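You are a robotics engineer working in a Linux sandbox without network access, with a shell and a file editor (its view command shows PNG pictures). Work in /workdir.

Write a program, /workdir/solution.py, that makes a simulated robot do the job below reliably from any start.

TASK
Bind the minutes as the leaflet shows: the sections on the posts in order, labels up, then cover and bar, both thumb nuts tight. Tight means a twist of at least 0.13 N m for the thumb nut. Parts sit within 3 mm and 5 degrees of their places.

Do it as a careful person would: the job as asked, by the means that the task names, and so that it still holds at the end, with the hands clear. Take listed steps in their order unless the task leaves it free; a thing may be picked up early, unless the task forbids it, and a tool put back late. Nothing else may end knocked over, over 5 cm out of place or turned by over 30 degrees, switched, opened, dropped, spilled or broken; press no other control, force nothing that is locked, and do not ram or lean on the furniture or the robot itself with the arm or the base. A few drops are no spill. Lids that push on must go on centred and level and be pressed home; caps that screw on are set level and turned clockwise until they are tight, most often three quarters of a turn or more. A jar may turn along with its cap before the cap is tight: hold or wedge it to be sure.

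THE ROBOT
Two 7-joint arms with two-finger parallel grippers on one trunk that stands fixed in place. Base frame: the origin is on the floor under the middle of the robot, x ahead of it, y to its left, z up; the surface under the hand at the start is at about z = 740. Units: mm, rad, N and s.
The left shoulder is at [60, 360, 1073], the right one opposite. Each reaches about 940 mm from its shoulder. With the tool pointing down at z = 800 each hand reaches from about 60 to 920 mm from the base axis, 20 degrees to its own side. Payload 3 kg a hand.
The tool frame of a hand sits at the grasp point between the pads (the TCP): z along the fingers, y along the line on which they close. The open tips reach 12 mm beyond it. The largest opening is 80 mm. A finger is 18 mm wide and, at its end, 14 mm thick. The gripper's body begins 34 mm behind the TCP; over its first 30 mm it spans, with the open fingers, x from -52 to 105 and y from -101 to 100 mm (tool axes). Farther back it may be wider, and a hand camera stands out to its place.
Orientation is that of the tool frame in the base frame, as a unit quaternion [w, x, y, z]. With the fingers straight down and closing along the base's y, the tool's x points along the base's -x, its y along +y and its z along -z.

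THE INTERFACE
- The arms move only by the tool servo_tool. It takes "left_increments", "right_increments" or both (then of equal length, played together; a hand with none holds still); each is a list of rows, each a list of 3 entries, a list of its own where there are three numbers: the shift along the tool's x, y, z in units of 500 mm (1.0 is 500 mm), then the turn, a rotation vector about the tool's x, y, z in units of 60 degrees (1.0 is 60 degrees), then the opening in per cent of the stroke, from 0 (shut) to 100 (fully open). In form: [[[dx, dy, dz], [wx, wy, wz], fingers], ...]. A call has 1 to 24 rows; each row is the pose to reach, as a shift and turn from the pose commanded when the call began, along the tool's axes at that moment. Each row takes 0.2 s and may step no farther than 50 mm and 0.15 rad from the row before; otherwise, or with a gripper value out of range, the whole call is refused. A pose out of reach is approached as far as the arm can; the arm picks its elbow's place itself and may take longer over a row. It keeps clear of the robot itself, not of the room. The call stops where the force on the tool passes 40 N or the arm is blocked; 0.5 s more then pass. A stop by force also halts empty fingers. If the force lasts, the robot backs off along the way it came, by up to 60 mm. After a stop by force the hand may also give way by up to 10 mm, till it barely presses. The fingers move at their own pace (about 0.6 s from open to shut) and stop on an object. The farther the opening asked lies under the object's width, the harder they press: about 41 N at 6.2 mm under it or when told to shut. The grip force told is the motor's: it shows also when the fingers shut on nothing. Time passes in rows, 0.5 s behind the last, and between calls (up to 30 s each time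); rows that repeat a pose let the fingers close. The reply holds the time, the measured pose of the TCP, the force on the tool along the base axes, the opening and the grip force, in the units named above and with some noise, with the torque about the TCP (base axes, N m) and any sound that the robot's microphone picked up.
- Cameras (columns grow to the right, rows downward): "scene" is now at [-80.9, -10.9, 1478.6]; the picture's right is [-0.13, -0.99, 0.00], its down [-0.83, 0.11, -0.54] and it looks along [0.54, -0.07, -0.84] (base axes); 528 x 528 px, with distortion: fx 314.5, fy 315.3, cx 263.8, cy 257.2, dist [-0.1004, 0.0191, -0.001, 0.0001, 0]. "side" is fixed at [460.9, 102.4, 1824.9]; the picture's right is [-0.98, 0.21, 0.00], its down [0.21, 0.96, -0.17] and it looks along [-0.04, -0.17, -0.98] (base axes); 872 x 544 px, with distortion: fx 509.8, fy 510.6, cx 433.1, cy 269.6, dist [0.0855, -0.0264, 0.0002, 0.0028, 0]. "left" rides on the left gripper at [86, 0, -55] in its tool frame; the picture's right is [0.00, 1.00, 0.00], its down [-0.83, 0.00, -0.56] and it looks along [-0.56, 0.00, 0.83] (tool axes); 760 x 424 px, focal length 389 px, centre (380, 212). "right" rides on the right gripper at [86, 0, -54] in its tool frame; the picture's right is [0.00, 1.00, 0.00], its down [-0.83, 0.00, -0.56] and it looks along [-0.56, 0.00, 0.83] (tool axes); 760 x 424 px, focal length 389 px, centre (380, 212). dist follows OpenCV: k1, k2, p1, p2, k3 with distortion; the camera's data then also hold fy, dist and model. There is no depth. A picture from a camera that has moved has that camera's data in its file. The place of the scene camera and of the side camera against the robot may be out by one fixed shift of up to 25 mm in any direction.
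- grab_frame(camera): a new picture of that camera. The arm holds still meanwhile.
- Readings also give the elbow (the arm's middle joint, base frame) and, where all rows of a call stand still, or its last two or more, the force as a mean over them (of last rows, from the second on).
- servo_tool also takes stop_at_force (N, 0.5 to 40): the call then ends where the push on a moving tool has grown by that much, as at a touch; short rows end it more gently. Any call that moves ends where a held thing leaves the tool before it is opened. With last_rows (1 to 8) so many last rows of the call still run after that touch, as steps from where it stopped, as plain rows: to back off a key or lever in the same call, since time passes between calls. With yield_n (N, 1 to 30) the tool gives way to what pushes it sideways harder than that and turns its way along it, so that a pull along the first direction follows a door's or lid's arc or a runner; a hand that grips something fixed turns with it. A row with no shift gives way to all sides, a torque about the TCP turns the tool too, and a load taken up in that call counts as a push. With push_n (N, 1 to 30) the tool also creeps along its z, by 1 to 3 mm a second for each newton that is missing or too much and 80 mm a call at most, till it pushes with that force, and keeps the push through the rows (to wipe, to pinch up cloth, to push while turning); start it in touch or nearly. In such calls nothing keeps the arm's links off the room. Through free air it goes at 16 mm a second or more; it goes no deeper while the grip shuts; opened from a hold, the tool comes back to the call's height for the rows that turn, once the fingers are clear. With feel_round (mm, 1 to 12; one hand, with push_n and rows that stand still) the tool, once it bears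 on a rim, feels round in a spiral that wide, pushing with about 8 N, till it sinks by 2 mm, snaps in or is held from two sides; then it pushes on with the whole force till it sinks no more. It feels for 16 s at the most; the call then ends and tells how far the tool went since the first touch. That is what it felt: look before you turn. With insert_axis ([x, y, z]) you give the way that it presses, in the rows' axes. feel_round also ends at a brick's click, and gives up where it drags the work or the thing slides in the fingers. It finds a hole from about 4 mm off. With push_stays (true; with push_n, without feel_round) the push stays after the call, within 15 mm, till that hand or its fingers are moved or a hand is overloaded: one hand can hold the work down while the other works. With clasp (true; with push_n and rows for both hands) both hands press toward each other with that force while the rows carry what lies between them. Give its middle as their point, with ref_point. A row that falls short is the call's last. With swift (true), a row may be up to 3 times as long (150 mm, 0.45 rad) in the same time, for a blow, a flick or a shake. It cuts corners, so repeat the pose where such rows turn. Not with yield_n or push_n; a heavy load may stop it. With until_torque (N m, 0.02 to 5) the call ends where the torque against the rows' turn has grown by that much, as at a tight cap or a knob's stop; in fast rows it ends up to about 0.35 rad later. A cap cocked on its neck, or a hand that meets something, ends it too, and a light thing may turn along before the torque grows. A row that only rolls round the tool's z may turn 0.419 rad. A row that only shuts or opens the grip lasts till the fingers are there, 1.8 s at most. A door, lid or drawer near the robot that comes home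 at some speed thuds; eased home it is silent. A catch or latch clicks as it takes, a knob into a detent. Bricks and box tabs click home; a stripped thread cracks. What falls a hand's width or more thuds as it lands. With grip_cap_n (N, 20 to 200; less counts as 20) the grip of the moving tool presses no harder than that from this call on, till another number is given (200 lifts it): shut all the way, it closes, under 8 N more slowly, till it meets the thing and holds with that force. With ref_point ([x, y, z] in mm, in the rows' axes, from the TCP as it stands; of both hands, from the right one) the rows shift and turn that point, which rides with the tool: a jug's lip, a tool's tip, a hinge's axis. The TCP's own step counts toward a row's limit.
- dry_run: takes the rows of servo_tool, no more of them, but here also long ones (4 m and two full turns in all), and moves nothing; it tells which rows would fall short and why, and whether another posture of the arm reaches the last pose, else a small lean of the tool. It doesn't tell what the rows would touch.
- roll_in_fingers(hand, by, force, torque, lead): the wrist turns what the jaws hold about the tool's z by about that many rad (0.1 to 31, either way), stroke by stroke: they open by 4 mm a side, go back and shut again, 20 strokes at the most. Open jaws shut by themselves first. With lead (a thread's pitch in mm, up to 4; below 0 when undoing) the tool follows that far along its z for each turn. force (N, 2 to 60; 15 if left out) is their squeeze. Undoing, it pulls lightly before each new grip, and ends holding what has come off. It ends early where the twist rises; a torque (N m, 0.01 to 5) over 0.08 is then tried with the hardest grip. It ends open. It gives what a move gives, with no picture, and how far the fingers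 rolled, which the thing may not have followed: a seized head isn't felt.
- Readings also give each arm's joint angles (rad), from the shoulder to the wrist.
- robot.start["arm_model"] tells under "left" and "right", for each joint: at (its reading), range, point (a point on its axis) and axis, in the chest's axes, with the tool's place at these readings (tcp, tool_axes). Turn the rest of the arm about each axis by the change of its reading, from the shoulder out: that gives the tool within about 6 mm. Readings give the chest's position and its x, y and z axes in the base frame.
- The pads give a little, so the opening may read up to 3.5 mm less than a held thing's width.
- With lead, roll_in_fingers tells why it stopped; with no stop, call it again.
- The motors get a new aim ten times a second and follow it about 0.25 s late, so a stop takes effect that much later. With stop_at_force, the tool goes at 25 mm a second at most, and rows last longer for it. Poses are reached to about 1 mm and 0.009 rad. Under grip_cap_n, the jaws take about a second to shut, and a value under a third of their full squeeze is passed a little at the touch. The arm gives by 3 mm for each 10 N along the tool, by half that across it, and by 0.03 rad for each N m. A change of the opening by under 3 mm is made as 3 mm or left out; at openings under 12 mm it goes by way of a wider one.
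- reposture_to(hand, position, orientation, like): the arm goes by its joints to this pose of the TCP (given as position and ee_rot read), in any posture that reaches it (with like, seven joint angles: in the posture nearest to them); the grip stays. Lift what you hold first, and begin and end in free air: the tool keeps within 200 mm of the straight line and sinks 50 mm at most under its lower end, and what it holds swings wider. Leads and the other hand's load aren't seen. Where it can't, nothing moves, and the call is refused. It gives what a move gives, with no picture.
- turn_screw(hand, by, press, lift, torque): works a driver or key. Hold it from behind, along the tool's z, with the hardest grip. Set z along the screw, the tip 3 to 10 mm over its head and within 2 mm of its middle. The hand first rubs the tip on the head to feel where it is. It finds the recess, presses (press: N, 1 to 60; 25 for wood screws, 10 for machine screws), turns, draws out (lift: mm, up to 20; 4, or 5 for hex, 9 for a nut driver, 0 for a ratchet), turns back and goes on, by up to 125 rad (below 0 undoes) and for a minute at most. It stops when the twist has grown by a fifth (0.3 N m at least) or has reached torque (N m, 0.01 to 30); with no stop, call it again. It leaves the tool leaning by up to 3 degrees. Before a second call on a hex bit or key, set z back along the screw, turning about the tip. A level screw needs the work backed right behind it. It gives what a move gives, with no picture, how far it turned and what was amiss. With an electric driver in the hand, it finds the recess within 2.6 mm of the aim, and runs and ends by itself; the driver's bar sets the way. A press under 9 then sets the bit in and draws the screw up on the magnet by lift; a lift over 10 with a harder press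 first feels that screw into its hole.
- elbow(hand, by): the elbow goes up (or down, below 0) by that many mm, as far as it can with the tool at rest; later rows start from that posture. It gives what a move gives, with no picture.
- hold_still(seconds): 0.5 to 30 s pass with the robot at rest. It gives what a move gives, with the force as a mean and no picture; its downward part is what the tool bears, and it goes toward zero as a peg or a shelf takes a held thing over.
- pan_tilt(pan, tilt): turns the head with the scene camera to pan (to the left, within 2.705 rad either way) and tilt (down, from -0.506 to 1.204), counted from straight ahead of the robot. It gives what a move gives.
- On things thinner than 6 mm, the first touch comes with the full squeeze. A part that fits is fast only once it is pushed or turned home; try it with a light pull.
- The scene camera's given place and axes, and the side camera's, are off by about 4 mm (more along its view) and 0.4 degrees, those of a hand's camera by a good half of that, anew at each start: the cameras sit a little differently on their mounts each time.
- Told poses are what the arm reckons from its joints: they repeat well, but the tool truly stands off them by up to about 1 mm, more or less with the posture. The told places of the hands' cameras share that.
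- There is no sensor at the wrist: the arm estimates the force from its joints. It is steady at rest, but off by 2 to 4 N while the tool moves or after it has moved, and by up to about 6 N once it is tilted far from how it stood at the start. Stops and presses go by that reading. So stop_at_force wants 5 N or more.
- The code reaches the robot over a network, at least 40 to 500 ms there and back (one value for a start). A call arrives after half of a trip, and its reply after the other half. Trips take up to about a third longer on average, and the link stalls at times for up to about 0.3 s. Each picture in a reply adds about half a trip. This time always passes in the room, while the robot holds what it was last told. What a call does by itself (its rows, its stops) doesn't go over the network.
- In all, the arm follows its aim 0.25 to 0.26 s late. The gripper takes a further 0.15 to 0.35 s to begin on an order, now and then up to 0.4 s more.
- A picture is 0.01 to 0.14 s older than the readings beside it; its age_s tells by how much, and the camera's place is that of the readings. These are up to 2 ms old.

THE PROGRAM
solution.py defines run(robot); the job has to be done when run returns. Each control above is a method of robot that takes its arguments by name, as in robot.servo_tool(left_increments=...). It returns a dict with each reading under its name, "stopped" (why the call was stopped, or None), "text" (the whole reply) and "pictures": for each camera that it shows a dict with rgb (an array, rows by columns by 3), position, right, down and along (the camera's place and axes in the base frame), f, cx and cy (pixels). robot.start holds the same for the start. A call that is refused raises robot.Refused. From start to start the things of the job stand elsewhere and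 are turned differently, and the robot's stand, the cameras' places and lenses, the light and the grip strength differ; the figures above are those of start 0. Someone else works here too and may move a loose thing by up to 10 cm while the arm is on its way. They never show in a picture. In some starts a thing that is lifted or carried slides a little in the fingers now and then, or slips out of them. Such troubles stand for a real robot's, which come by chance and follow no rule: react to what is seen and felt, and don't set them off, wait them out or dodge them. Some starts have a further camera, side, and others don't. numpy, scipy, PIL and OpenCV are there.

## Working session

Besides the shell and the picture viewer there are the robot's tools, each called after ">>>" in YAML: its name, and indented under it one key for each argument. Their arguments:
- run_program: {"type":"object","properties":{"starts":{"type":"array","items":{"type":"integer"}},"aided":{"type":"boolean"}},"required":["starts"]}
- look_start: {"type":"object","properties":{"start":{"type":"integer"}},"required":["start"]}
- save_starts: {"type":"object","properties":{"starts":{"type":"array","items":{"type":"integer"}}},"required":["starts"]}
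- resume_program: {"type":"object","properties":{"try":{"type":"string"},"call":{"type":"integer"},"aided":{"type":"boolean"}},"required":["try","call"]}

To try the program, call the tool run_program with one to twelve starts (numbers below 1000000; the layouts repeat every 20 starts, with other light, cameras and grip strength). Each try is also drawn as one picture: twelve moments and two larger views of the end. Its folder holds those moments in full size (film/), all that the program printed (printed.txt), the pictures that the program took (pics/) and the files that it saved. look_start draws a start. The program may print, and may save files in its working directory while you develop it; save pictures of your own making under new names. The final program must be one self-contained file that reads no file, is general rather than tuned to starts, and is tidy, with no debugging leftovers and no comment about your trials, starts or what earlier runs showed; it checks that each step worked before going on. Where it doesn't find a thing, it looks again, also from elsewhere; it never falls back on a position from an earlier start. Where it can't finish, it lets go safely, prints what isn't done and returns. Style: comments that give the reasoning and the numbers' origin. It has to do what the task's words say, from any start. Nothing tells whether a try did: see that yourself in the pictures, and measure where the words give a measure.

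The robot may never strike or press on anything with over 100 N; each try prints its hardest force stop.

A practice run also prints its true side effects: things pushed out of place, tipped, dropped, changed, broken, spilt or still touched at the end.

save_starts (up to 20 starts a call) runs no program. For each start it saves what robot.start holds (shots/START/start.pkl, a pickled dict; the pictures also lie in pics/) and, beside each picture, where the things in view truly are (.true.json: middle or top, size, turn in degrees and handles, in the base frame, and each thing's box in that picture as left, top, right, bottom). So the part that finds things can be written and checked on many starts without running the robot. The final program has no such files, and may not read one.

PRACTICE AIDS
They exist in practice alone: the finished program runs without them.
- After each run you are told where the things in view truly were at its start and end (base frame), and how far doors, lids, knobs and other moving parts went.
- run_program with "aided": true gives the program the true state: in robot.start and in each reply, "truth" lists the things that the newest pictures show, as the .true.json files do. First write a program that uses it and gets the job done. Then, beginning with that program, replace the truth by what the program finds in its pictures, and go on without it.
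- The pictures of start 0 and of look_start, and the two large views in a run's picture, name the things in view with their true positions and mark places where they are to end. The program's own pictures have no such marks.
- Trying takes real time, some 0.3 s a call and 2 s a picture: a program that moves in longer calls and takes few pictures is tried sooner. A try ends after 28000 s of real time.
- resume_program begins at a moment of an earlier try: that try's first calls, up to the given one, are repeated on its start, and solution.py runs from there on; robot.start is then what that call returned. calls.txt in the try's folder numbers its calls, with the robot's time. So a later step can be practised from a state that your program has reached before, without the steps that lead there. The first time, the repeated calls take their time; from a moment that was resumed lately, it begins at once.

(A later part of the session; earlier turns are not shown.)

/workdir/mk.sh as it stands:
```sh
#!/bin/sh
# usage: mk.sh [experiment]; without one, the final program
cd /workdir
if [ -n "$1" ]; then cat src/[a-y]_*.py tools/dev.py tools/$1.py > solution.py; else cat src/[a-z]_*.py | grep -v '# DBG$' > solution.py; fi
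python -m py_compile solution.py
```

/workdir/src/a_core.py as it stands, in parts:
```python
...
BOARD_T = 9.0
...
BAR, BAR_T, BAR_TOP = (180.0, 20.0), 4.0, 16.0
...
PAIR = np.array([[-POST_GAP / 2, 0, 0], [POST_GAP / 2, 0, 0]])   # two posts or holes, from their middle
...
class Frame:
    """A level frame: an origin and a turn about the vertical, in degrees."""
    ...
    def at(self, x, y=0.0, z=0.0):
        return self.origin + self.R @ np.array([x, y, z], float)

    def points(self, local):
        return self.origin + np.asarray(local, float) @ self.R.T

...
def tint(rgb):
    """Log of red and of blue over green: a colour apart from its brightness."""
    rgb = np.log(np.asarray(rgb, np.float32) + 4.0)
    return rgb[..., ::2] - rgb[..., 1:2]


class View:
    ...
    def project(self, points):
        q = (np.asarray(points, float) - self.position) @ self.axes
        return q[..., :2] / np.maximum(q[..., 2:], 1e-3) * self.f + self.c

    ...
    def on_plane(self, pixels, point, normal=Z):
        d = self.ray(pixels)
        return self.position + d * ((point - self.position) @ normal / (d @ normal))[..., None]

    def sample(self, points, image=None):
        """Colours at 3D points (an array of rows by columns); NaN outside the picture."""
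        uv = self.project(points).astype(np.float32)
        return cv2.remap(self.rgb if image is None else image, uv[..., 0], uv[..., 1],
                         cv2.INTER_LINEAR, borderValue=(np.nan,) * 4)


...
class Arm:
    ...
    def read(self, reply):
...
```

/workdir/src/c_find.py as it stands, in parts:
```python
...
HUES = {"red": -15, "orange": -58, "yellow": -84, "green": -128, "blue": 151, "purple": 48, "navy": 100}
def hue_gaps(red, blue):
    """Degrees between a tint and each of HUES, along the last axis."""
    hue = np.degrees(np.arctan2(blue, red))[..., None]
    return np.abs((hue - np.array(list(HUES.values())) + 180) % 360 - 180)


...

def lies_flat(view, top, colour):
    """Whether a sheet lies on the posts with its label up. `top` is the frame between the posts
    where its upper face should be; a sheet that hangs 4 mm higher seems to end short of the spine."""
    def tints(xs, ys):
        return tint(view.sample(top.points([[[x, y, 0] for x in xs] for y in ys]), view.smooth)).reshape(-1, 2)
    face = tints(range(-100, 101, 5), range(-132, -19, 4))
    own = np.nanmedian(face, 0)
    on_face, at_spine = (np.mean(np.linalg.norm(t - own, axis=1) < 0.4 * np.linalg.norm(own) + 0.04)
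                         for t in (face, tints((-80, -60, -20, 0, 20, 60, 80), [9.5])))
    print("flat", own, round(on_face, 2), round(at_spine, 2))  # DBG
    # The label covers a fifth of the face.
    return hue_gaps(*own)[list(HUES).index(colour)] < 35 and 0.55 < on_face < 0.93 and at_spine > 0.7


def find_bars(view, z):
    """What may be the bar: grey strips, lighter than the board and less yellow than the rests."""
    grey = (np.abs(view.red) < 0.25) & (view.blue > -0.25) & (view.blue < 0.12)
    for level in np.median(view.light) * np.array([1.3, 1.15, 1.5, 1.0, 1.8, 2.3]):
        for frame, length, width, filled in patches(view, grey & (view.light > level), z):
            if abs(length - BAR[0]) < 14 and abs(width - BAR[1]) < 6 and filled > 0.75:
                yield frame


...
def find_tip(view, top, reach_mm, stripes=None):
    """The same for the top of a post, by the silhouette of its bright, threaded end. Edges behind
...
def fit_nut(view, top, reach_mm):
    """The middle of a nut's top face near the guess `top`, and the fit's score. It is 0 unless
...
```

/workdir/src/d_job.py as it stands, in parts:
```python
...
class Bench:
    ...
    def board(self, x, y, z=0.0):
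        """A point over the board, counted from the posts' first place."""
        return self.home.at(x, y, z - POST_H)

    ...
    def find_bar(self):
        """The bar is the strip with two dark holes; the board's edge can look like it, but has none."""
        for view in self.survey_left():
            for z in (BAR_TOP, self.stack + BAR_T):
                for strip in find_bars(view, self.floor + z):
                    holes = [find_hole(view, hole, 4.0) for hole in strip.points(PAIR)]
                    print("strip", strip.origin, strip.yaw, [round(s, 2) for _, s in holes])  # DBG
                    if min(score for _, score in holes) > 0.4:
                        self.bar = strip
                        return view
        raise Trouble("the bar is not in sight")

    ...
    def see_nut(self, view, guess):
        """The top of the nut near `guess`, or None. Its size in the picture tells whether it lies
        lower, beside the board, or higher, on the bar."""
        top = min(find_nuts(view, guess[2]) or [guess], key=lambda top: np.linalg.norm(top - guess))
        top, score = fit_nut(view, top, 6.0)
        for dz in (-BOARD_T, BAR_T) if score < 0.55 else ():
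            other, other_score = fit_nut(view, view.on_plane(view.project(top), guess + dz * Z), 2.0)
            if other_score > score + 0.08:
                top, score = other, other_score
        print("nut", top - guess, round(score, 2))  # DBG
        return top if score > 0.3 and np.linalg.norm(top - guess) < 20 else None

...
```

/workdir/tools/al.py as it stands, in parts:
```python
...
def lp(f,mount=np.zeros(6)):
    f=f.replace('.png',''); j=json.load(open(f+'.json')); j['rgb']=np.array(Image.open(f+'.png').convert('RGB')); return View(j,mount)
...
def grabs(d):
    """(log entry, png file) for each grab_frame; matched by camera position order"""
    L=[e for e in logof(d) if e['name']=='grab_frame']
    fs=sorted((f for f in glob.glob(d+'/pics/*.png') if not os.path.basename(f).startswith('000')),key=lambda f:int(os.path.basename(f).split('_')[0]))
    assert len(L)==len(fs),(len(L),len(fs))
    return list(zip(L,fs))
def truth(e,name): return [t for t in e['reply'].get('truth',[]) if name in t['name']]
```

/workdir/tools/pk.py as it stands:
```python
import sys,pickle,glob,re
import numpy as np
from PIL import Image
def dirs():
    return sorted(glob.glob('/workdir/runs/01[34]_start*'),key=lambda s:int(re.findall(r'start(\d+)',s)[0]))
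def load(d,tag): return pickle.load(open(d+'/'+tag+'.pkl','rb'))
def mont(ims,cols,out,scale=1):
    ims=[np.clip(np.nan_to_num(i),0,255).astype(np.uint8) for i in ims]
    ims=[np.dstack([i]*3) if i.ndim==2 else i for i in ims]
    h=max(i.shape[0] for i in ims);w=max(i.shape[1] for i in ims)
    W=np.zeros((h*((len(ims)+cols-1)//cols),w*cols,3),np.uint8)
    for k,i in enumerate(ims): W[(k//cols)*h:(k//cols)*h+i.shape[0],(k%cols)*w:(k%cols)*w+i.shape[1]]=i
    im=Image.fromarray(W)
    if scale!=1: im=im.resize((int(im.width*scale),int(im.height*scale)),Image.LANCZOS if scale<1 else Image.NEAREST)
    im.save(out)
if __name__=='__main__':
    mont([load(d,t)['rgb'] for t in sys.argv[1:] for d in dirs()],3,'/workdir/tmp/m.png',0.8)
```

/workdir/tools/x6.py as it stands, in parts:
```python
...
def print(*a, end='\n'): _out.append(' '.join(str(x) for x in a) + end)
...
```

View /workdir/tmp/a.png

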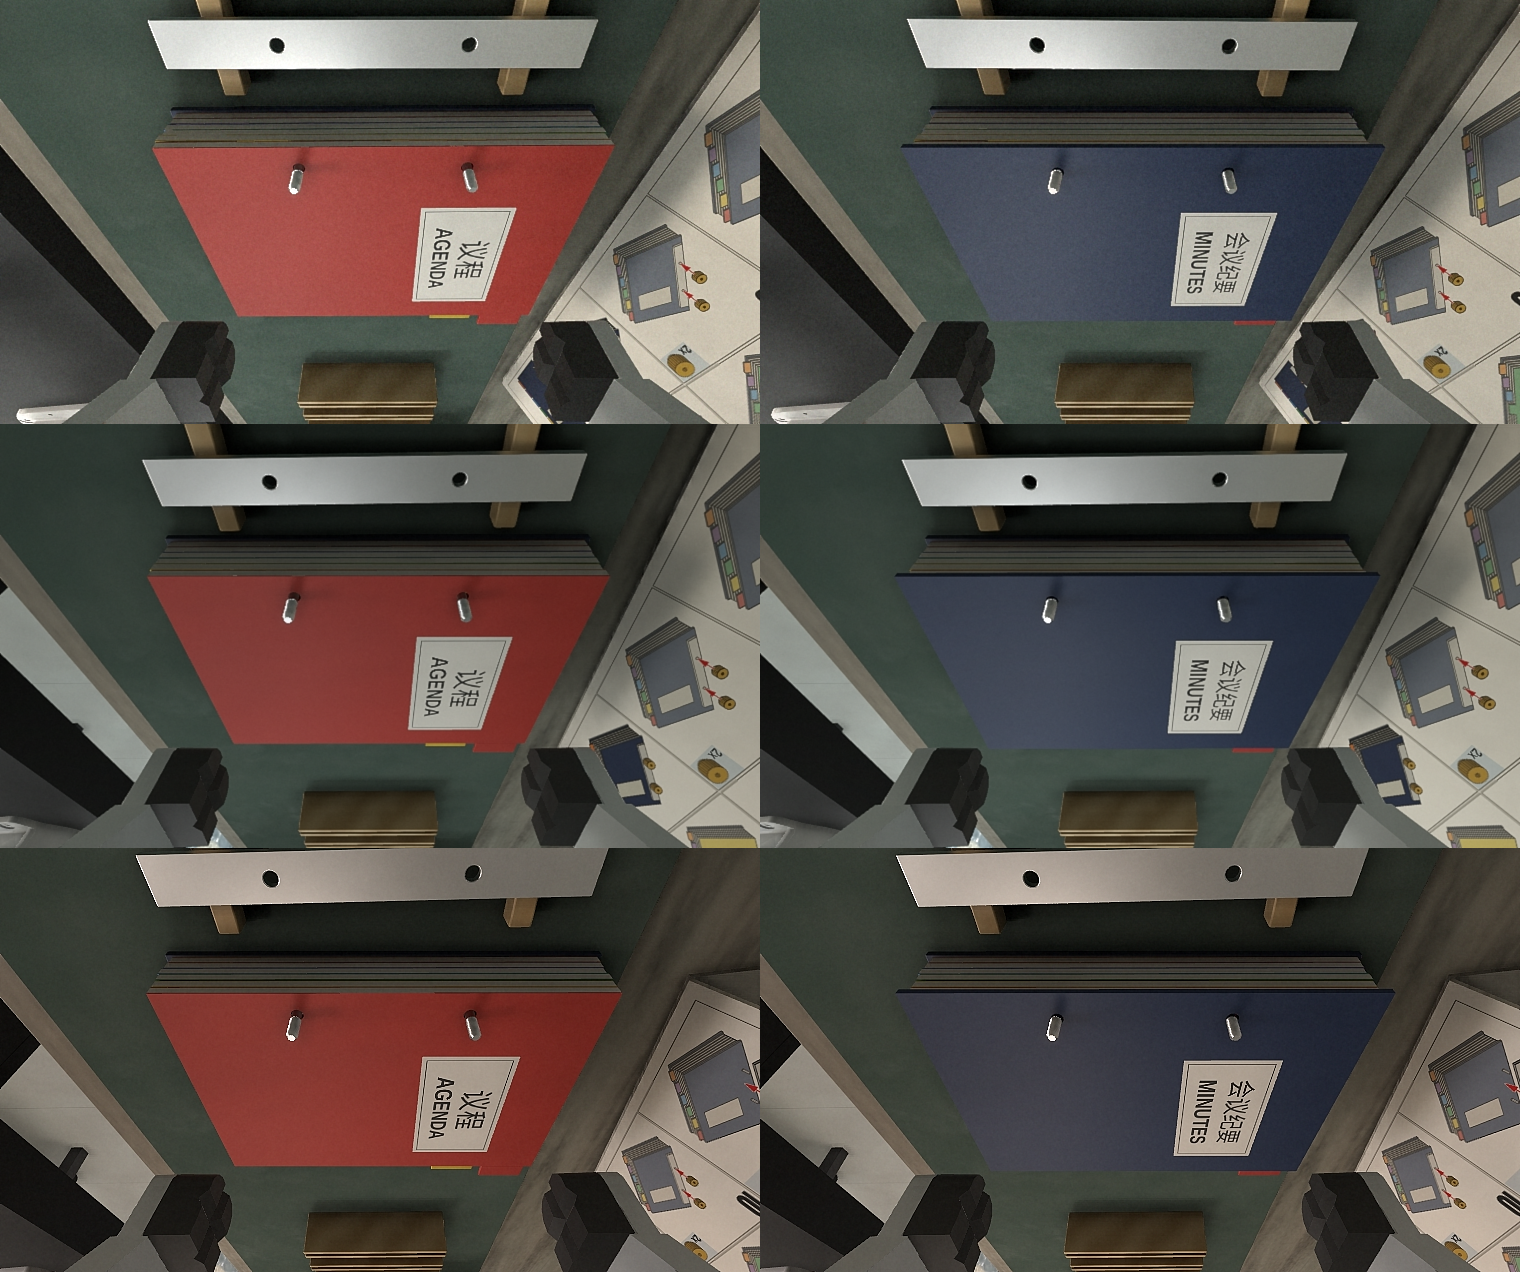

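```bash
cd /workdir && python - <<'EOF'
import re
s=open('src/c_find.py').read()
a=s.index('def lies_flat'); b=s.index('def find_bars')
s=s[:a]+'''def lies_flat(view, top, colour):
    """Whether a sheet lies on the posts with its label up. `top` is the frame between the posts
    where its upper face should be; a sheet that hangs 4 mm higher seems to end short of the spine."""
    def colours(xs, ys):
        return view.sample(top.points([[[x, y, 0] for x in xs] for y in ys]), cv2.blur(view.smooth, (7, 1)))
    face = colours(range(-100, 101, 5), range(-132, -19, 4))
    own = np.nanmedian(tint(face), (0, 1))
    label = np.mean(face.min(-1) > 1.5 * np.nanmedian(face.min(-1)))        # a fifth of the face
    # Glare changes the tint along the spine, so each place there is compared with its neighbour.
    inner, outer = tint(colours((-80, -70, -60, -20, 0, 20, 60, 70, 80), (3.0, 9.5)))
    at_spine = np.mean(np.linalg.norm(outer - inner, axis=1) < 0.4 * np.linalg.norm(inner, axis=1) + 0.03)
    print("flat", own, round(label, 2), round(at_spine, 2))  # DBG
    return hue_gaps(*own)[list(HUES).index(colour)] < 35 and label > 0.06 and at_spine > 0.7


'''+s[b:]
open('src/c_find.py','w').write(s)
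s=open('src/d_job.py').read()
s=s.replace("if min(score for _, score in holes) > 0.4:\n                        self.bar","if min(score for _, score in holes) > 0.55:\n                        self.bar")
open('src/d_job.py','w').write(s)
EOF
cat > tools/t18.py <<'EOF'
import sys; sys.path.insert(0,'tools')
from al import *
order=['orange','purple','blue','green','yellow','red','navy']
for d in sorted(glob.glob('runs/02[46]_start*')):
    st=pickle.load(open(d+'/end.pkl','rb')); mount=st['arms'][0][3]; fl=st['floor']; seen=set()
    for e,f in grabs(d):
        w=e['where']
        if 'measure_posts' in w:
            v=lp(f,mount); t=truth(e,'binder back')[0]; P=Frame([t['centre'][0],t['centre'][1]+62,fl+50],t['yaw']+90)
            on=[x for x in e['reply']['truth'] if ('section' in x['name'] or 'cover' in x['name']) and x['tilt']<10]
            n=len(on)
            if n==0 or n in seen: continue
            seen.add(n)
            px=np.array([find_tip(v,top,4.0,P.R@X)[0] for top in P.points(PAIR)]); a,b=v.on_plane(px,P.origin); P=Frame((a+b)/2,np.degrees(np.arctan2(*(b-a)[1::-1])))
            h=3+5*n-(2 if n==7 else 0)
            print(d[5:],order[n-1],end=' ')
            r=lies_flat(v,Frame(P.at(0,0,h-50),P.yaw),order[n-1])
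            if not r: print('   FAIL',f)
            print('     -6:',end=' ');lies_flat(v,Frame(P.at(0,0,h-56),P.yaw),order[n-1])
EOF
python tools/t18.py | paste - - 
```

```text
024_start3 orange flat [ 0.45 -0.55] 0.21 1.0	     -6: flat [ 0.45 -0.55] 0.19 0.0
024_start3 purple flat [0.23 0.35] 0.18 1.0	     -6: flat [0.23 0.35] 0.17 0.0
024_start3 blue flat [-0.41  0.25] 0.21 1.0	     -6: flat [-0.41  0.25] 0.2 0.0
024_start3 green flat [-0.48 -0.38] 0.2 1.0	     -6: flat [-0.47 -0.38] 0.19 0.0
024_start3 yellow flat [ 0.12 -0.8 ] 0.21 1.0	     -6: flat [ 0.12 -0.8 ] 0.21 0.0
024_start3 red flat [ 0.71 -0.08] 0.21 1.0	     -6: flat [ 0.71 -0.08] 0.2 0.0
024_start3 navy flat [-0.08  0.16] 0.21 1.0	     -6: flat [-0.08  0.16] 0.2 0.89
024_start4 orange flat [ 0.46 -0.57] 0.22 1.0	     -6: flat [ 0.46 -0.57] 0.22 0.0
024_start4 purple flat [0.23 0.37] 0.2 1.0	     -6: flat [0.23 0.36] 0.19 0.0
024_start4 blue flat [-0.44  0.29] 0.21 1.0	     -6: flat [-0.43  0.29] 0.22 0.0
024_start4 green flat [-0.5  -0.38] 0.21 1.0	     -6: flat [-0.5  -0.38] 0.22 0.0
024_start4 yellow flat [ 0.11 -0.83] 0.21 1.0	     -6: flat [ 0.11 -0.84] 0.22 0.0
024_start4 red flat [ 0.74 -0.07] 0.21 1.0	     -6: flat [ 0.74 -0.07] 0.21 0.0
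024_start4 navy flat [-0.1   0.17] 0.21 1.0	     -6: flat [-0.1   0.17] 0.21 0.89
026_start10 orange flat [ 0.49 -0.66] 0.22 1.0	     -6: flat [ 0.49 -0.66] 0.23 0.0
026_start11 orange flat [ 0.47 -0.61] 0.22 1.0	     -6: flat [ 0.47 -0.6 ] 0.21 0.0
026_start11 purple flat [0.25 0.33] 0.18 1.0	     -6: flat [0.25 0.33] 0.18 0.0
026_start11 blue flat [-0.42  0.26] 0.21 1.0	     -6: flat [-0.42  0.26] 0.19 0.0
026_start12 orange flat [ 0.47 -0.56] 0.22 1.0	     -6: flat [ 0.47 -0.56] 0.21 0.0
026_start12 purple flat [0.26 0.36] 0.19 1.0	     -6: flat [0.26 0.36] 0.17 0.0
026_start14 orange flat [ 0.46 -0.52] 0.21 1.0	     -6: flat [ 0.46 -0.52] 0.21 0.22
026_start14 purple flat [0.25 0.37] 0.19 1.0	     -6: flat [0.24 0.37] 0.18 0.0
026_start14 blue flat [-0.39  0.28] 0.21 1.0	     -6: flat [-0.39  0.28] 0.19 0.0
026_start5 orange flat [ 0.55 -0.64] 0.21 1.0	     -6: flat [ 0.55 -0.64] 0.2 0.0
026_start5 purple flat [0.31 0.32] 0.19 1.0	     -6: flat [0.31 0.32] 0.17 0.0
026_start5 blue flat [-0.34  0.25] 0.2 1.0	     -6: flat [-0.35  0.25] 0.19 0.0
026_start5 green flat [-0.4  -0.43] 0.2 1.0	     -6: flat [-0.4  -0.43] 0.17 0.0
026_start5 yellow flat [ 0.2 -0.9] 0.21 1.0	     -6: flat [ 0.2  -0.89] 0.2 0.0
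026_start5 red flat [ 0.83 -0.13] 0.21 1.0	     -6: flat [ 0.83 -0.13] 0.2 0.0
026_start5 navy flat [-0.    0.13] 0.19 1.0	     -6: flat [-0.    0.13] 0.19 0.67
026_start6 orange flat [ 0.47 -0.55] 0.22 1.0	     -6: flat [ 0.47 -0.55] 0.22 0.0
026_start6 purple flat [0.26 0.36] 0.19 1.0	     -6: flat [0.26 0.36] 0.19 0.0
026_start6 blue flat [-0.39  0.27] 0.21 1.0	     -6: flat [-0.39  0.27] 0.22 0.0
026_start6 green flat [-0.45 -0.37] 0.21 1.0	     -6: flat [-0.44 -0.37] 0.21 0.0
```

```bash
cd /workdir && python -c "
from PIL import Image; import numpy as np
a=np.array(Image.open('tmp/a.png'))
print(a[250,300],a[250,1060],a[135,1060],a[135,1200],a[160,1200], a[1100,1060],a[980,1060])
print(a[125:160,1120])
"
```

```text
[172  82  77] [74 80 94] [66 64 52] [57 60 42] [47 54 71] [65 66 75] [0 0 0]
[[71 70 63]
 [67 68 60]
 [67 70 63]
 [50 55 47]
 [36 42 32]
 [73 77 65]
 [71 73 64]
 [70 69 60]
 [69 70 58]
 [43 44 31]
 [66 66 51]
 [74 74 58]
 [76 75 65]
 [76 75 66]
 [80 77 64]
 [70 62 45]
 [50 42 29]
 [79 75 68]
 [68 71 66]
 [20 24 26]
 [17 22 29]
 [13 16 28]
 [31 35 48]
 [66 73 87]
 [60 68 83]
 [55 64 80]
 [55 64 81]
 [52 60 77]
 [52 61 75]
 [57 66 79]
 [59 67 81]
 [62 67 84]
 [62 68 87]
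 [60 67 84]
 [60 67 82]]
```

```bash
cd /workdir && python - <<'EOF'
s=open('src/c_find.py').read()
s=s.replace('''    # Glare changes the tint along the spine, so each place there is compared with its neighbour.
    inner, outer = tint(colours((-80, -70, -60, -20, 0, 20, 60, 70, 80), (3.0, 9.5)))
    at_spine = np.mean(np.linalg.norm(outer - inner, axis=1) < 0.4 * np.linalg.norm(inner, axis=1) + 0.03)
''','''    # Glare changes the colour along the spine, so each place there is compared with its neighbour.
    inner, outer = colours((-80, -70, -60, -20, 0, 20, 60, 70, 80), (3.0, 9.5)) + 4.0
    at_spine = np.mean(np.abs(np.log(outer / inner)).max(1) < 0.15)
''')
open('src/c_find.py','w').write(s)
s=open('src/d_job.py').read()
s=s.replace('''Its size in the picture tells whether it lies
        lower, beside the board, or higher, on the bar."""''','''Its size in the picture tells whether it lies
        lower, beside the board."""''')
s=s.replace('''        for dz in (-BOARD_T, BAR_T) if score < 0.55 else ():
            other, other_score = fit_nut(view, view.on_plane(view.project(top), guess + dz * Z), 2.0)
            if other_score > score + 0.08:
                top, score = other, other_score
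''','''        lower, lower_score = fit_nut(view, view.on_plane(view.project(top), guess - BOARD_T * Z), 2.0)
        if lower_score > score + 0.03:
            top, score = lower, lower_score
''')
open('src/d_job.py','w').write(s)
EOF
python tools/t18.py | paste - - | awk '{print $1,$2,$(NF-7),$(NF-6),$NF}' | tr '\n' ';'; ./mk.sh x6
```

```text
024_start3 orange 1.0 -6: 0.0;024_start3 purple 0.18 1.0 0.0;024_start3 blue 0.21 1.0 0.0;024_start3 green 0.2 1.0 0.0;024_start3 yellow -6: flat 0.0;024_start3 red 1.0 -6: 0.0;024_start3 navy 0.21 1.0 0.0;024_start4 orange 1.0 -6: 0.0;024_start4 purple 0.2 1.0 0.0;024_start4 blue 0.21 1.0 0.0;024_start4 green 0.21 1.0 0.0;024_start4 yellow 1.0 -6: 0.0;024_start4 red 1.0 -6: 0.0;024_start4 navy 0.21 1.0 0.0;026_start10 orange 1.0 -6: 0.0;026_start11 orange -6: flat 0.0;026_start11 purple 0.18 1.0 0.0;026_start11 blue 0.21 1.0 0.0;026_start12 orange 1.0 -6: 0.0;026_start12 purple 0.19 1.0 0.0;026_start14 orange 1.0 -6: 0.0;026_start14 purple 0.19 1.0 0.0;026_start14 blue 0.21 1.0 0.0;026_start5 orange 1.0 -6: 0.0;026_start5 purple 0.19 1.0 0.0;026_start5 blue 0.2 1.0 0.0;026_start5 green 0.2 1.0 0.0;026_start5 yellow 1.0 -6: 0.0;026_start5 red 1.0 -6: 0.0;026_start5 navy 0.19 1.0 0.33;026_start6 orange 1.0 -6: 0.0;026_start6 purple 0.19 1.0 0.0;026_start6 blue 0.21 1.0 0.0;026_start6 green 0.21 1.0 0.0;
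```

>>> run_program:
  starts: [5,7,8,13]
  aided: true

```text
start 5: the program ran to its end; ended at 962 s after 428 calls; force stops 0; side effects: none; picture: runs/028_start5/film.png
truly, at the start (base frame, mm): orange section middle [558.0, -168.0, 829.0], turned 41.0 degrees; purple section middle [558.0, -285.0, 829.0], turned 40.0 degrees; blue section middle [558.0, -90.0, 829.0], turned 39.0 degrees; green section middle [558.0, -207.0, 829.0], turned 39.0 degrees; yellow section middle [558.0, -129.0, 829.0], turned 38.0 degrees; red section middle [558.0, -246.0, 829.0], turned 37.0 degrees; binder cover middle [558.0, -324.0, 825.0], turned -57.0 degrees; clamp bar middle [568.0, 260.0, 763.0], turned -90.0 degrees; thumb nut middle [589.0, 191.0, 756.0], turned -16.0 degrees; thumb nut middle [439.0, 163.0, 756.0], turned -99.0 degrees; binder back middle [573.0, 70.0, 774.0], turned -90.0 degrees; binding board middle [538.0, 50.0, 764.0], turned -90.0 degrees; binder leaflet middle [858.0, -2.0, 873.0], turned -83.0 degrees; white lead middle [644.0, -540.0, 743.0]; white plug middle [735.0, -504.0, 747.0], turned -90.0 degrees
truly, at the end (base frame, mm): orange section middle [564.0, 63.0, 755.0], turned -95.0 degrees; purple section middle [565.0, 63.0, 760.0], turned -95.0 degrees; blue section middle [565.0, 63.0, 765.0], turned -95.0 degrees; green section middle [565.0, 63.0, 770.0], turned -95.0 degrees; yellow section middle [565.0, 63.0, 775.0], turned -95.0 degrees; red section middle [565.0, 63.0, 780.0], turned -95.0 degrees; binder cover middle [565.0, 68.0, 784.0], turned -95.0 degrees; clamp bar middle [570.0, 130.0, 787.0], turned -95.0 degrees; thumb nut middle [531.0, 134.0, 796.0], turned 155.0 degrees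; thumb nut middle [611.0, 127.0, 796.0], turned -31.0 degrees; binder back middle [565.0, 69.0, 774.0], turned -95.0 degrees
(end))
    ~~~~~~~~~~~~~~~^^^^^^^^^^^^^^^^^^^^^^^^
  File "solution.py", line 1126, in screw_down
    raise Trouble("a thumb nut did not get tight")
<run_path>.Trouble: a thumb nut did not get tight

saved end clock 953.1
clear Trouble('the left hand did not get to [ 420.  430. 1120.]: fell short')

start 7: the program ran to its end; ended at 197 s after 123 calls; force stops 0; side effects: none; picture: runs/028_start7/film.png
truly, at the start (base frame, mm): orange section middle [608.0, -268.0, 829.0], turned 37.0 degrees; purple section middle [608.0, -385.0, 829.0], turned 36.0 degrees; blue section middle [608.0, -190.0, 829.0], turned 36.0 degrees; green section middle [608.0, -307.0, 829.0], turned 35.0 degrees; yellow section middle [608.0, -229.0, 829.0], turned 34.0 degrees; red section middle [608.0, -346.0, 829.0], turned 34.0 degrees; binder cover middle [608.0, -424.0, 825.0], turned -49.0 degrees; clamp bar middle [618.0, 160.0, 763.0], turned -90.0 degrees; thumb nut middle [689.0, 273.0, 756.0], turned 87.0 degrees; thumb nut middle [606.0, 212.0, 756.0], turned 91.0 degrees; binder back middle [623.0, -30.0, 774.0], turned -90.0 degrees; binding board middle [588.0, -50.0, 764.0], turned -90.0 degrees
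truly, at the end (base frame, mm): orange section middle [623.0, 46.0, 755.0], turned -91.0 degrees; purple section middle [624.0, 46.0, 760.0], turned -91.0 degrees; blue section middle [623.0, 46.0, 765.0], turned -91.0 degrees; green section middle [618.0, -19.0, 770.0], turned 90.0 degrees; yellow section middle [608.0, -229.0, 829.0], turned 51.0 degrees; red section middle [608.0, -346.0, 829.0], turned 50.0 degrees; binder cover middle [608.0, -424.0, 825.0], turned -14.0 degrees; clamp bar middle [618.0, 160.0, 763.0], turned -90.0 degrees; thumb nut middle [689.0, 273.0, 756.0], turned 86.0 degrees; thumb nut middle [618.0, 260.0, 756.0], turned 91.0 degrees
, robot.n)
             ~~~~~~~~~^^
  File "solution.py", line 1170, in steps
    self.bind(colour)
    ~~~~~~~~~^^^^^^^^
  File "solution.py", line 902, in bind
    raise Trouble(f"the {colour} sheet is not in its slot")
<run_path>.Trouble: the green sheet is not in its slot

saved end clock 187.7

start 8: the program ran to its end; ended at 83 s after 49 calls; force stops 0; side effects: none; picture: runs/028_start8/film.png
truly, at the start (base frame, mm): orange section middle [608.0, -218.0, 829.0], turned 39.0 degrees; purple section middle [608.0, -335.0, 829.0], turned 38.0 degrees; blue section middle [608.0, -140.0, 829.0], turned 37.0 degrees; green section middle [608.0, -257.0, 829.0], turned 37.0 degrees; yellow section middle [608.0, -179.0, 829.0], turned 36.0 degrees; red section middle [608.0, -296.0, 829.0], turned 35.0 degrees; binder cover middle [608.0, -374.0, 825.0], turned -49.0 degrees; clamp bar middle [618.0, 210.0, 763.0], turned -90.0 degrees; thumb nut middle [561.0, 369.0, 756.0], turned -42.0 degrees; thumb nut middle [708.0, 307.0, 756.0], turned -145.0 degrees;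 binder back middle [623.0, 20.0, 774.0], turned -90.0 degrees; binder leaflet middle [910.0, 56.0, 873.0], turned -97.0 degrees; binding board middle [588.0, 0.0, 764.0], turned -90.0 degrees
truly, at the end (base frame, mm): orange section middle [620.0, 26.0, 756.0], turned 90.0 degrees; purple section middle [608.0, -335.0, 829.0], turned 44.0 degrees; blue section middle [608.0, -140.0, 829.0], turned 43.0 degrees; green section middle [608.0, -257.0, 829.0], turned 42.0 degrees; yellow section middle [608.0, -179.0, 829.0], turned 42.0 degrees; red section middle [608.0, -296.0, 829.0], turned 41.0 degrees; binder cover middle [608.0, -374.0, 825.0], turned -42.0 degrees; clamp bar middle [618.0, 210.0, 763.0], turned -90.0 degrees; thumb nut middle [561.0, 369.0, 756.0], turned -43.0 degrees; thumb nut middle [708.0, 307.0, 756.0], turned -145.0 degrees
, robot.n)
             ~~~~~~~~~^^
  File "solution.py", line 1170, in steps
    self.bind(colour)
    ~~~~~~~~~^^^^^^^^
  File "solution.py", line 902, in bind
    raise Trouble(f"the {colour} sheet is not in its slot")
<run_path>.Trouble: the orange sheet is not in its slot

saved end clock 73.2

start 13: the program ran to its end; ended at 834 s after 403 calls; force stops 0; side effects: none; picture: runs/028_start13/film.png
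truly, at the start (base frame, mm): orange section middle [508.0, -218.0, 829.0], turned 40.0 degrees; purple section middle [508.0, -335.0, 829.0], turned 40.0 degrees; blue section middle [508.0, -140.0, 829.0], turned 39.0 degrees; green section middle [508.0, -257.0, 829.0], turned 38.0 degrees; yellow section middle [508.0, -179.0, 829.0], turned 38.0 degrees; red section middle [508.0, -296.0, 829.0], turned 37.0 degrees; binder cover middle [508.0, -374.0, 825.0], turned -51.0 degrees; clamp bar middle [518.0, 210.0, 763.0], turned -90.0 degrees; thumb nut middle [565.0, 365.0, 756.0], turned 37.0 degrees; thumb nut middle [466.0, 359.0, 756.0], turned 125.0 degrees; binder back middle [523.0, 20.0, 774.0], turned -90.0 degrees; binding board middle [488.0, 0.0, 764.0], turned -90.0 degrees; white plug middle [685.0, -554.0, 747.0], turned -90.0 degrees; binder leaflet middle [812.0, -15.0, 873.0], turned -80.0 degrees; white lead middle [594.0, -590.0, 743.0]
truly, at the end (base frame, mm): orange section middle [522.0, 15.0, 755.0], turned -92.0 degrees; purple section middle [522.0, 15.0, 760.0], turned -92.0 degrees; blue section middle [521.0, 15.0, 765.0], turned -92.0 degrees; green section middle [522.0, 15.0, 770.0], turned -92.0 degrees; yellow section middle [521.0, 15.0, 775.0], turned -92.0 degrees; red section middle [521.0, 15.0, 780.0], turned -92.0 degrees; binder cover middle [522.0, 21.0, 784.0], turned -92.0 degrees; clamp bar middle [524.0, 83.0, 787.0], turned -92.0 degrees; thumb nut middle [484.0, 85.0, 796.0], turned -140.0 degrees; thumb nut middle [564.0, 81.0, 796.0], turned -168.0 degrees; binder back middle [522.0, 21.0, 774.0], turned -92.0 degrees; white lead middle [594.0, -590.0, 743.0]
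(end))
    ~~~~~~~~~~~~~~~^^^^^^^^^^^^^^^^^^^^^^^^
  File "solution.py", line 1126, in screw_down
    raise Trouble("a thumb nut did not get tight")
<run_path>.Trouble: a thumb nut did not get tight

saved end clock 825.8
clear Trouble('the left hand did not get to [ 420.  430. 1120.]: fell short')
```

```bash
cd /workdir; tail -n 75 runs/028_start13/out.txt; echo ======; tail -n 40 runs/028_start7/out.txt | head -30; echo =====; cat runs/028_start8/out.txt | head -40
```

```text
edge [ 0. -3.  0.] 0.79
holes [  4.3 -10.1  17.4] [ 4.2 -2.1 -2.6] -0.46 0.51 [ 2.1 -1.2 -3.6]
posts [0.1 0.8 0.5] -0.14 [0.54, 0.57]
holes [-1.1  0.9  4.1] [-1.   0.2  0.1] 0.93 0.52 [ 2.4 -3.7 -5.1]
holes [0.7 0.3 3.9] [ 0.8 -0.4 -0.1] -0.19 0.53 [ 2.6 -2.  -5.2]
holes [-0.2 -0.5 -2. ] [-0.1  1.7  0.9] -0.58 0.48 [ 2.9  1.3 -2. ]
posts [-0.   0.7  0.4] -0.09 [0.67, 0.69]
flat [0.27 0.34] 0.2 1.0
--- blue
edge [-0. -1.  0.] 0.79
holes [ 3.2 -9.2 19. ] [ 3.1 -1.3 -1. ] 0.36 0.49 [ 2.4 -1.1 -3.5]
posts [ 0.1  0.4 -0. ] -0.12 [0.56, 0.57]
holes [-0.1  0.5  3.6] [ 0.  -0.  -0.4] -0.34 0.49 [ 3.1 -3.  -3.2]
holes [-0.4 -1.5 -3.3] [-0.3  0.8 -0.4] 0.22 0.53 [ 2.7  1.  -2.5]
posts [-0.2 -0.2  0.1] 0.59 [0.64, 0.6]
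flat [-0.39  0.27] 0.22 1.0
--- green
edge [-0. -2.  0.] 0.8
holes [  3.7 -10.2  16.5] [ 3.7 -2.2 -3.5] 0.13 0.52 [ 2.6 -1.9 -4.3]
posts [ 0.   0.1 -0.2] -0.25 [0.57, 0.62]
holes [-0.5  0.7  4.2] [-0.4  0.   0.2] 0.35 0.52 [ 3.2 -3.7 -3.1]
holes [ 0.2 -0.8 -2.7] [0.2 1.3 0.2] -0.12 0.5 [ 2.9  1.3 -3. ]
posts [-0.  -0.1  0.3] 0.04 [0.65, 0.66]
flat [-0.45 -0.4 ] 0.2 1.0
--- yellow
edge [-0.  -1.5  0. ] 0.76
holes [ 3.2 -9.6 18.1] [ 3.2 -1.6 -1.9] 0.11 0.54 [ 3.  -2.6 -5.2]
posts [0.1 0.2 0.2] -0.43 [0.51, 0.6]
holes [0.2 0.9 4.4] [0.3 0.  0.4] 0.05 0.58 [ 2.6 -2.1 -3.4]
holes [-0.2 -1.  -3.2] [-0.1  0.9 -0.3] -0.01 0.61 [ 3.3  0.4 -2.5]
posts [-0.1 -0.1  0.8] 0.27 [0.61, 0.56]
flat [ 0.15 -0.86] 0.21 1.0
--- red
edge [-0.  -2.5  0. ] 0.77
holes [  3.5 -10.1  17.5] [ 3.5 -2.2 -2.5] -0.31 0.51 [ 2.9 -2.5 -3.9]
posts [-0.1  0.7  0.1] -0.19 [0.53, 0.56]
holes [0.4 1.5 4.8] [0.3 1.1 0.8] 0.36 0.47 [ 1.9 -1.8 -3.4]
holes [-0.7 -1.  -3.1] [-0.7  1.4 -0.2] 0.19 0.49 [ 3.3  2.6 -3.7]
posts [-0.  -0.2  0.3] 0.24 [0.62, 0.62]
flat [ 0.78 -0.1 ] 0.21 1.0
STEP the sections 157
edge [-0. -1.  0.] 0.71
holes [ 3.9 -8.9 18.4] [ 3.9 -1.  -1.6] 0.19 0.55 [ 2.2 -2.6 -3.1]
posts [-0.   0.3 -0.1] -0.25 [0.52, 0.59]
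holes [-0.4  1.4  5.1] [-0.4  0.8  1.1] 0.46 0.52 [ 2.4 -1.8 -2.9]
holes [-0.3 -1.4 -3.8] [-0.3  0.8 -0.9] 0.23 0.68 [ 3.5  1.9 -1.8]
posts [ 0.1 -0.1  0.3] 0.34 [0.65, 0.67]
flat [-0.05  0.16] 0.21 1.0
posts [-0.4  2.   0.3] -0.05 [0.63, 0.63]
STEP the cover 183
pair [ 0.  -0.4  0. ] 80.1 [0.56, 0.61]
pair [ 0.1 -0.5  0. ] 79.8 [0.55, 0.65]
sunk [-0.46 -0.57 -4.9 ] [ 0.3  1.3 -1.8]
posts [-1.1 -5.9 -7.2] -2.26 [0.71, 0.52]
posts [0.2 0.1 0.8] 0.36 [0.68, 0.56]
STEP the bar 200
nut [-0.79 -1.27  0.  ] 0.57
nut grip 22.8 [0.49 0.   2.5 ] 39.0
tip [-0.1   0.42  0.  ] 0.56
sunk [-0.26 -0.12 -4.8 ] [ 0.1  2.  -2.5]
-0.03 -0.02 0.00 -0.03 0.04 -0.09 0.04 0.01 0.15 0.07 0.21 0.00 0.15 0.26 STEP the first thumb nut 285
nut [-0.44 -1.39  0.  ] 0.57
nut grip 23.0 [0.18 0.   2.9 ] 39.0
tip [ 0.5 -1.9  0. ] 0.53
sunk [-0.24 -0.11 -4.8 ] [-1.3  3.3 -0.7]
-0.01 -0.03 -0.01 0.05 -0.04 0.06 0.02 -0.01 -0.02 0.24 0.05 0.01 0.01 0.07 0.06 0.11 0.12 0.16 0.13 0.14 FAILED at call 399           ~~~~~~~~~^^
  File "solution.py", line 1179, in steps
    self.screw_down(end, self.set_nut(end))
    ~~~~~~~~~~~~~~~^^^^^^^^^^^^^^^^^^^^^^^^
  File "solution.py", line 1126, in screw_down
    raise Trouble("a thumb nut did not get tight")
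<run_path>.Trouble: a thumb nut did not get tight

saved end clock 825.8
clear Trouble('the left hand did not get to [ 420.  430. 1120.]: fell short')
======
posts [1.  0.1 0. ] -0.11 [0.8, 0.82]
edge [ 0.  -0.5  0. ] 0.81
holes [-1.1 -7.3 19.9] [-1.1  0.7 -0.1] 0.35 0.64 [ 3.7 -3.1  1.8]
posts [ 0.3 -0.1  0.1] -0.07 [0.65, 0.77]
holes [0.5 1.  4.2] [ 0.8 -0.2  0.2] -0.08 0.68 [ 4.7 -3.7  0.4]
holes [-0.4 -0.9 -3.2] [-0.1  0.8 -0.3] -0.05 0.62 [ 5.7 -1.7  1.5]
posts [-0.5  4.1 -0.2] -0.19 [0.64, 0.75]
flat [ 0.45 -0.62] 0.21 1.0
--- purple
edge [-0.   0.5  0. ] 0.82
holes [-0.8 -7.3 20.3] [-0.8  0.7  0.3] 0.24 0.57 [ 2.8 -2.8  0.6]
posts [-0.  -0.1  0.2] -0.16 [0.68, 0.62]
holes [-0.   0.7  4.1] [-0.  -0.6  0.1] 0.24 0.6 [ 3.5 -2.5 -0.7]
holes [ 0.6 -0.5 -3. ] [ 0.5  1.  -0.1] 0.19 0.6 [ 3.7 -1.2  3.2]
posts [-0.1  1.4  0.2] 0.08 [0.73, 0.73]
flat [0.25 0.32] 0.16 1.0
--- blue
edge [-0.  -1.5  0. ] 0.76
holes [-0.7 -7.6 20.2] [-0.7  0.4  0.2] 0.34 0.61 [ 3.  -1.9  0.9]
posts [ 0.1  0.1 -0.1] -0.12 [0.7, 0.71]
holes [0.7 0.7 4. ] [ 0.7 -0.2 -0. ] 0.02 0.55 [ 2.9 -2.9 -1.2]
holes [ 0.1 -0.9 -3.1] [ 0.1  1.  -0.2] -0.04 0.66 [4.8 0.8 0.9]
posts [-0.   0.3  0.2] 0.2 [0.7, 0.71]
flat [-0.41  0.22] 0.2 1.0
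--- green
edge [ 0.  -0.5  0. ] 0.82
!! 113 hook stopped in row 7 (right hand): the held thing left the tool; the commanded pose is now the ['heard: thud']
DROPPED
edge [ 0.  -4.5  0. ] 0.35
edge [38.  -4.5  0. ] 0.34
=====
calibration [ -1.84  -0.83   1.82   0.    -0.    -0.   622.03  82.35 798.57   0.28] 1.0
calibration [ -1.87  -0.92   1.93   0.    -0.    -0.   622.    82.28 798.41   0.27] 0.9
calibration [ -1.87  -1.     2.09   0.    -0.    -0.   622.    82.27 798.2    0.27]
['orange', 'purple', 'blue', 'green', 'yellow', 'red']
strip [617.71 210.4  764.2 ] -0.01583099365234375 [0.8, 0.73]
rack [ 609.76 -138.8   898.2 ] -0.7308293894483241 [ 1.  1.  7. 21.  8. 18.] [-20.  48. -88.  16.  82. -50.]
posts [0.  0.2 0.1] -0.12 [0.77, 0.84]
--- orange
posts [-0.2 -0.2  0.2] 0.46 [0.77, 0.81]
edge [ 0. -1.  0.] 0.8
!! 39 hook stopped in row 6 (right hand): the held thing left the tool; the commanded pose is now the ['heard: thud']
DROPPED
edge [-0.  -4.5  0. ] 0.31
edge [38. -4.  0.] 0.31
FAILED at call 44 eps(): print('STEP', s, robot.n)
             ~~~~~~~~~^^
  File "solution.py", line 1170, in steps
    self.bind(colour)
    ~~~~~~~~~^^^^^^^^
  File "solution.py", line 902, in bind
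    raise Trouble(f"the {colour} sheet is not in its slot")
<run_path>.Trouble: the orange sheet is not in its slot

saved end clock 73.2
```

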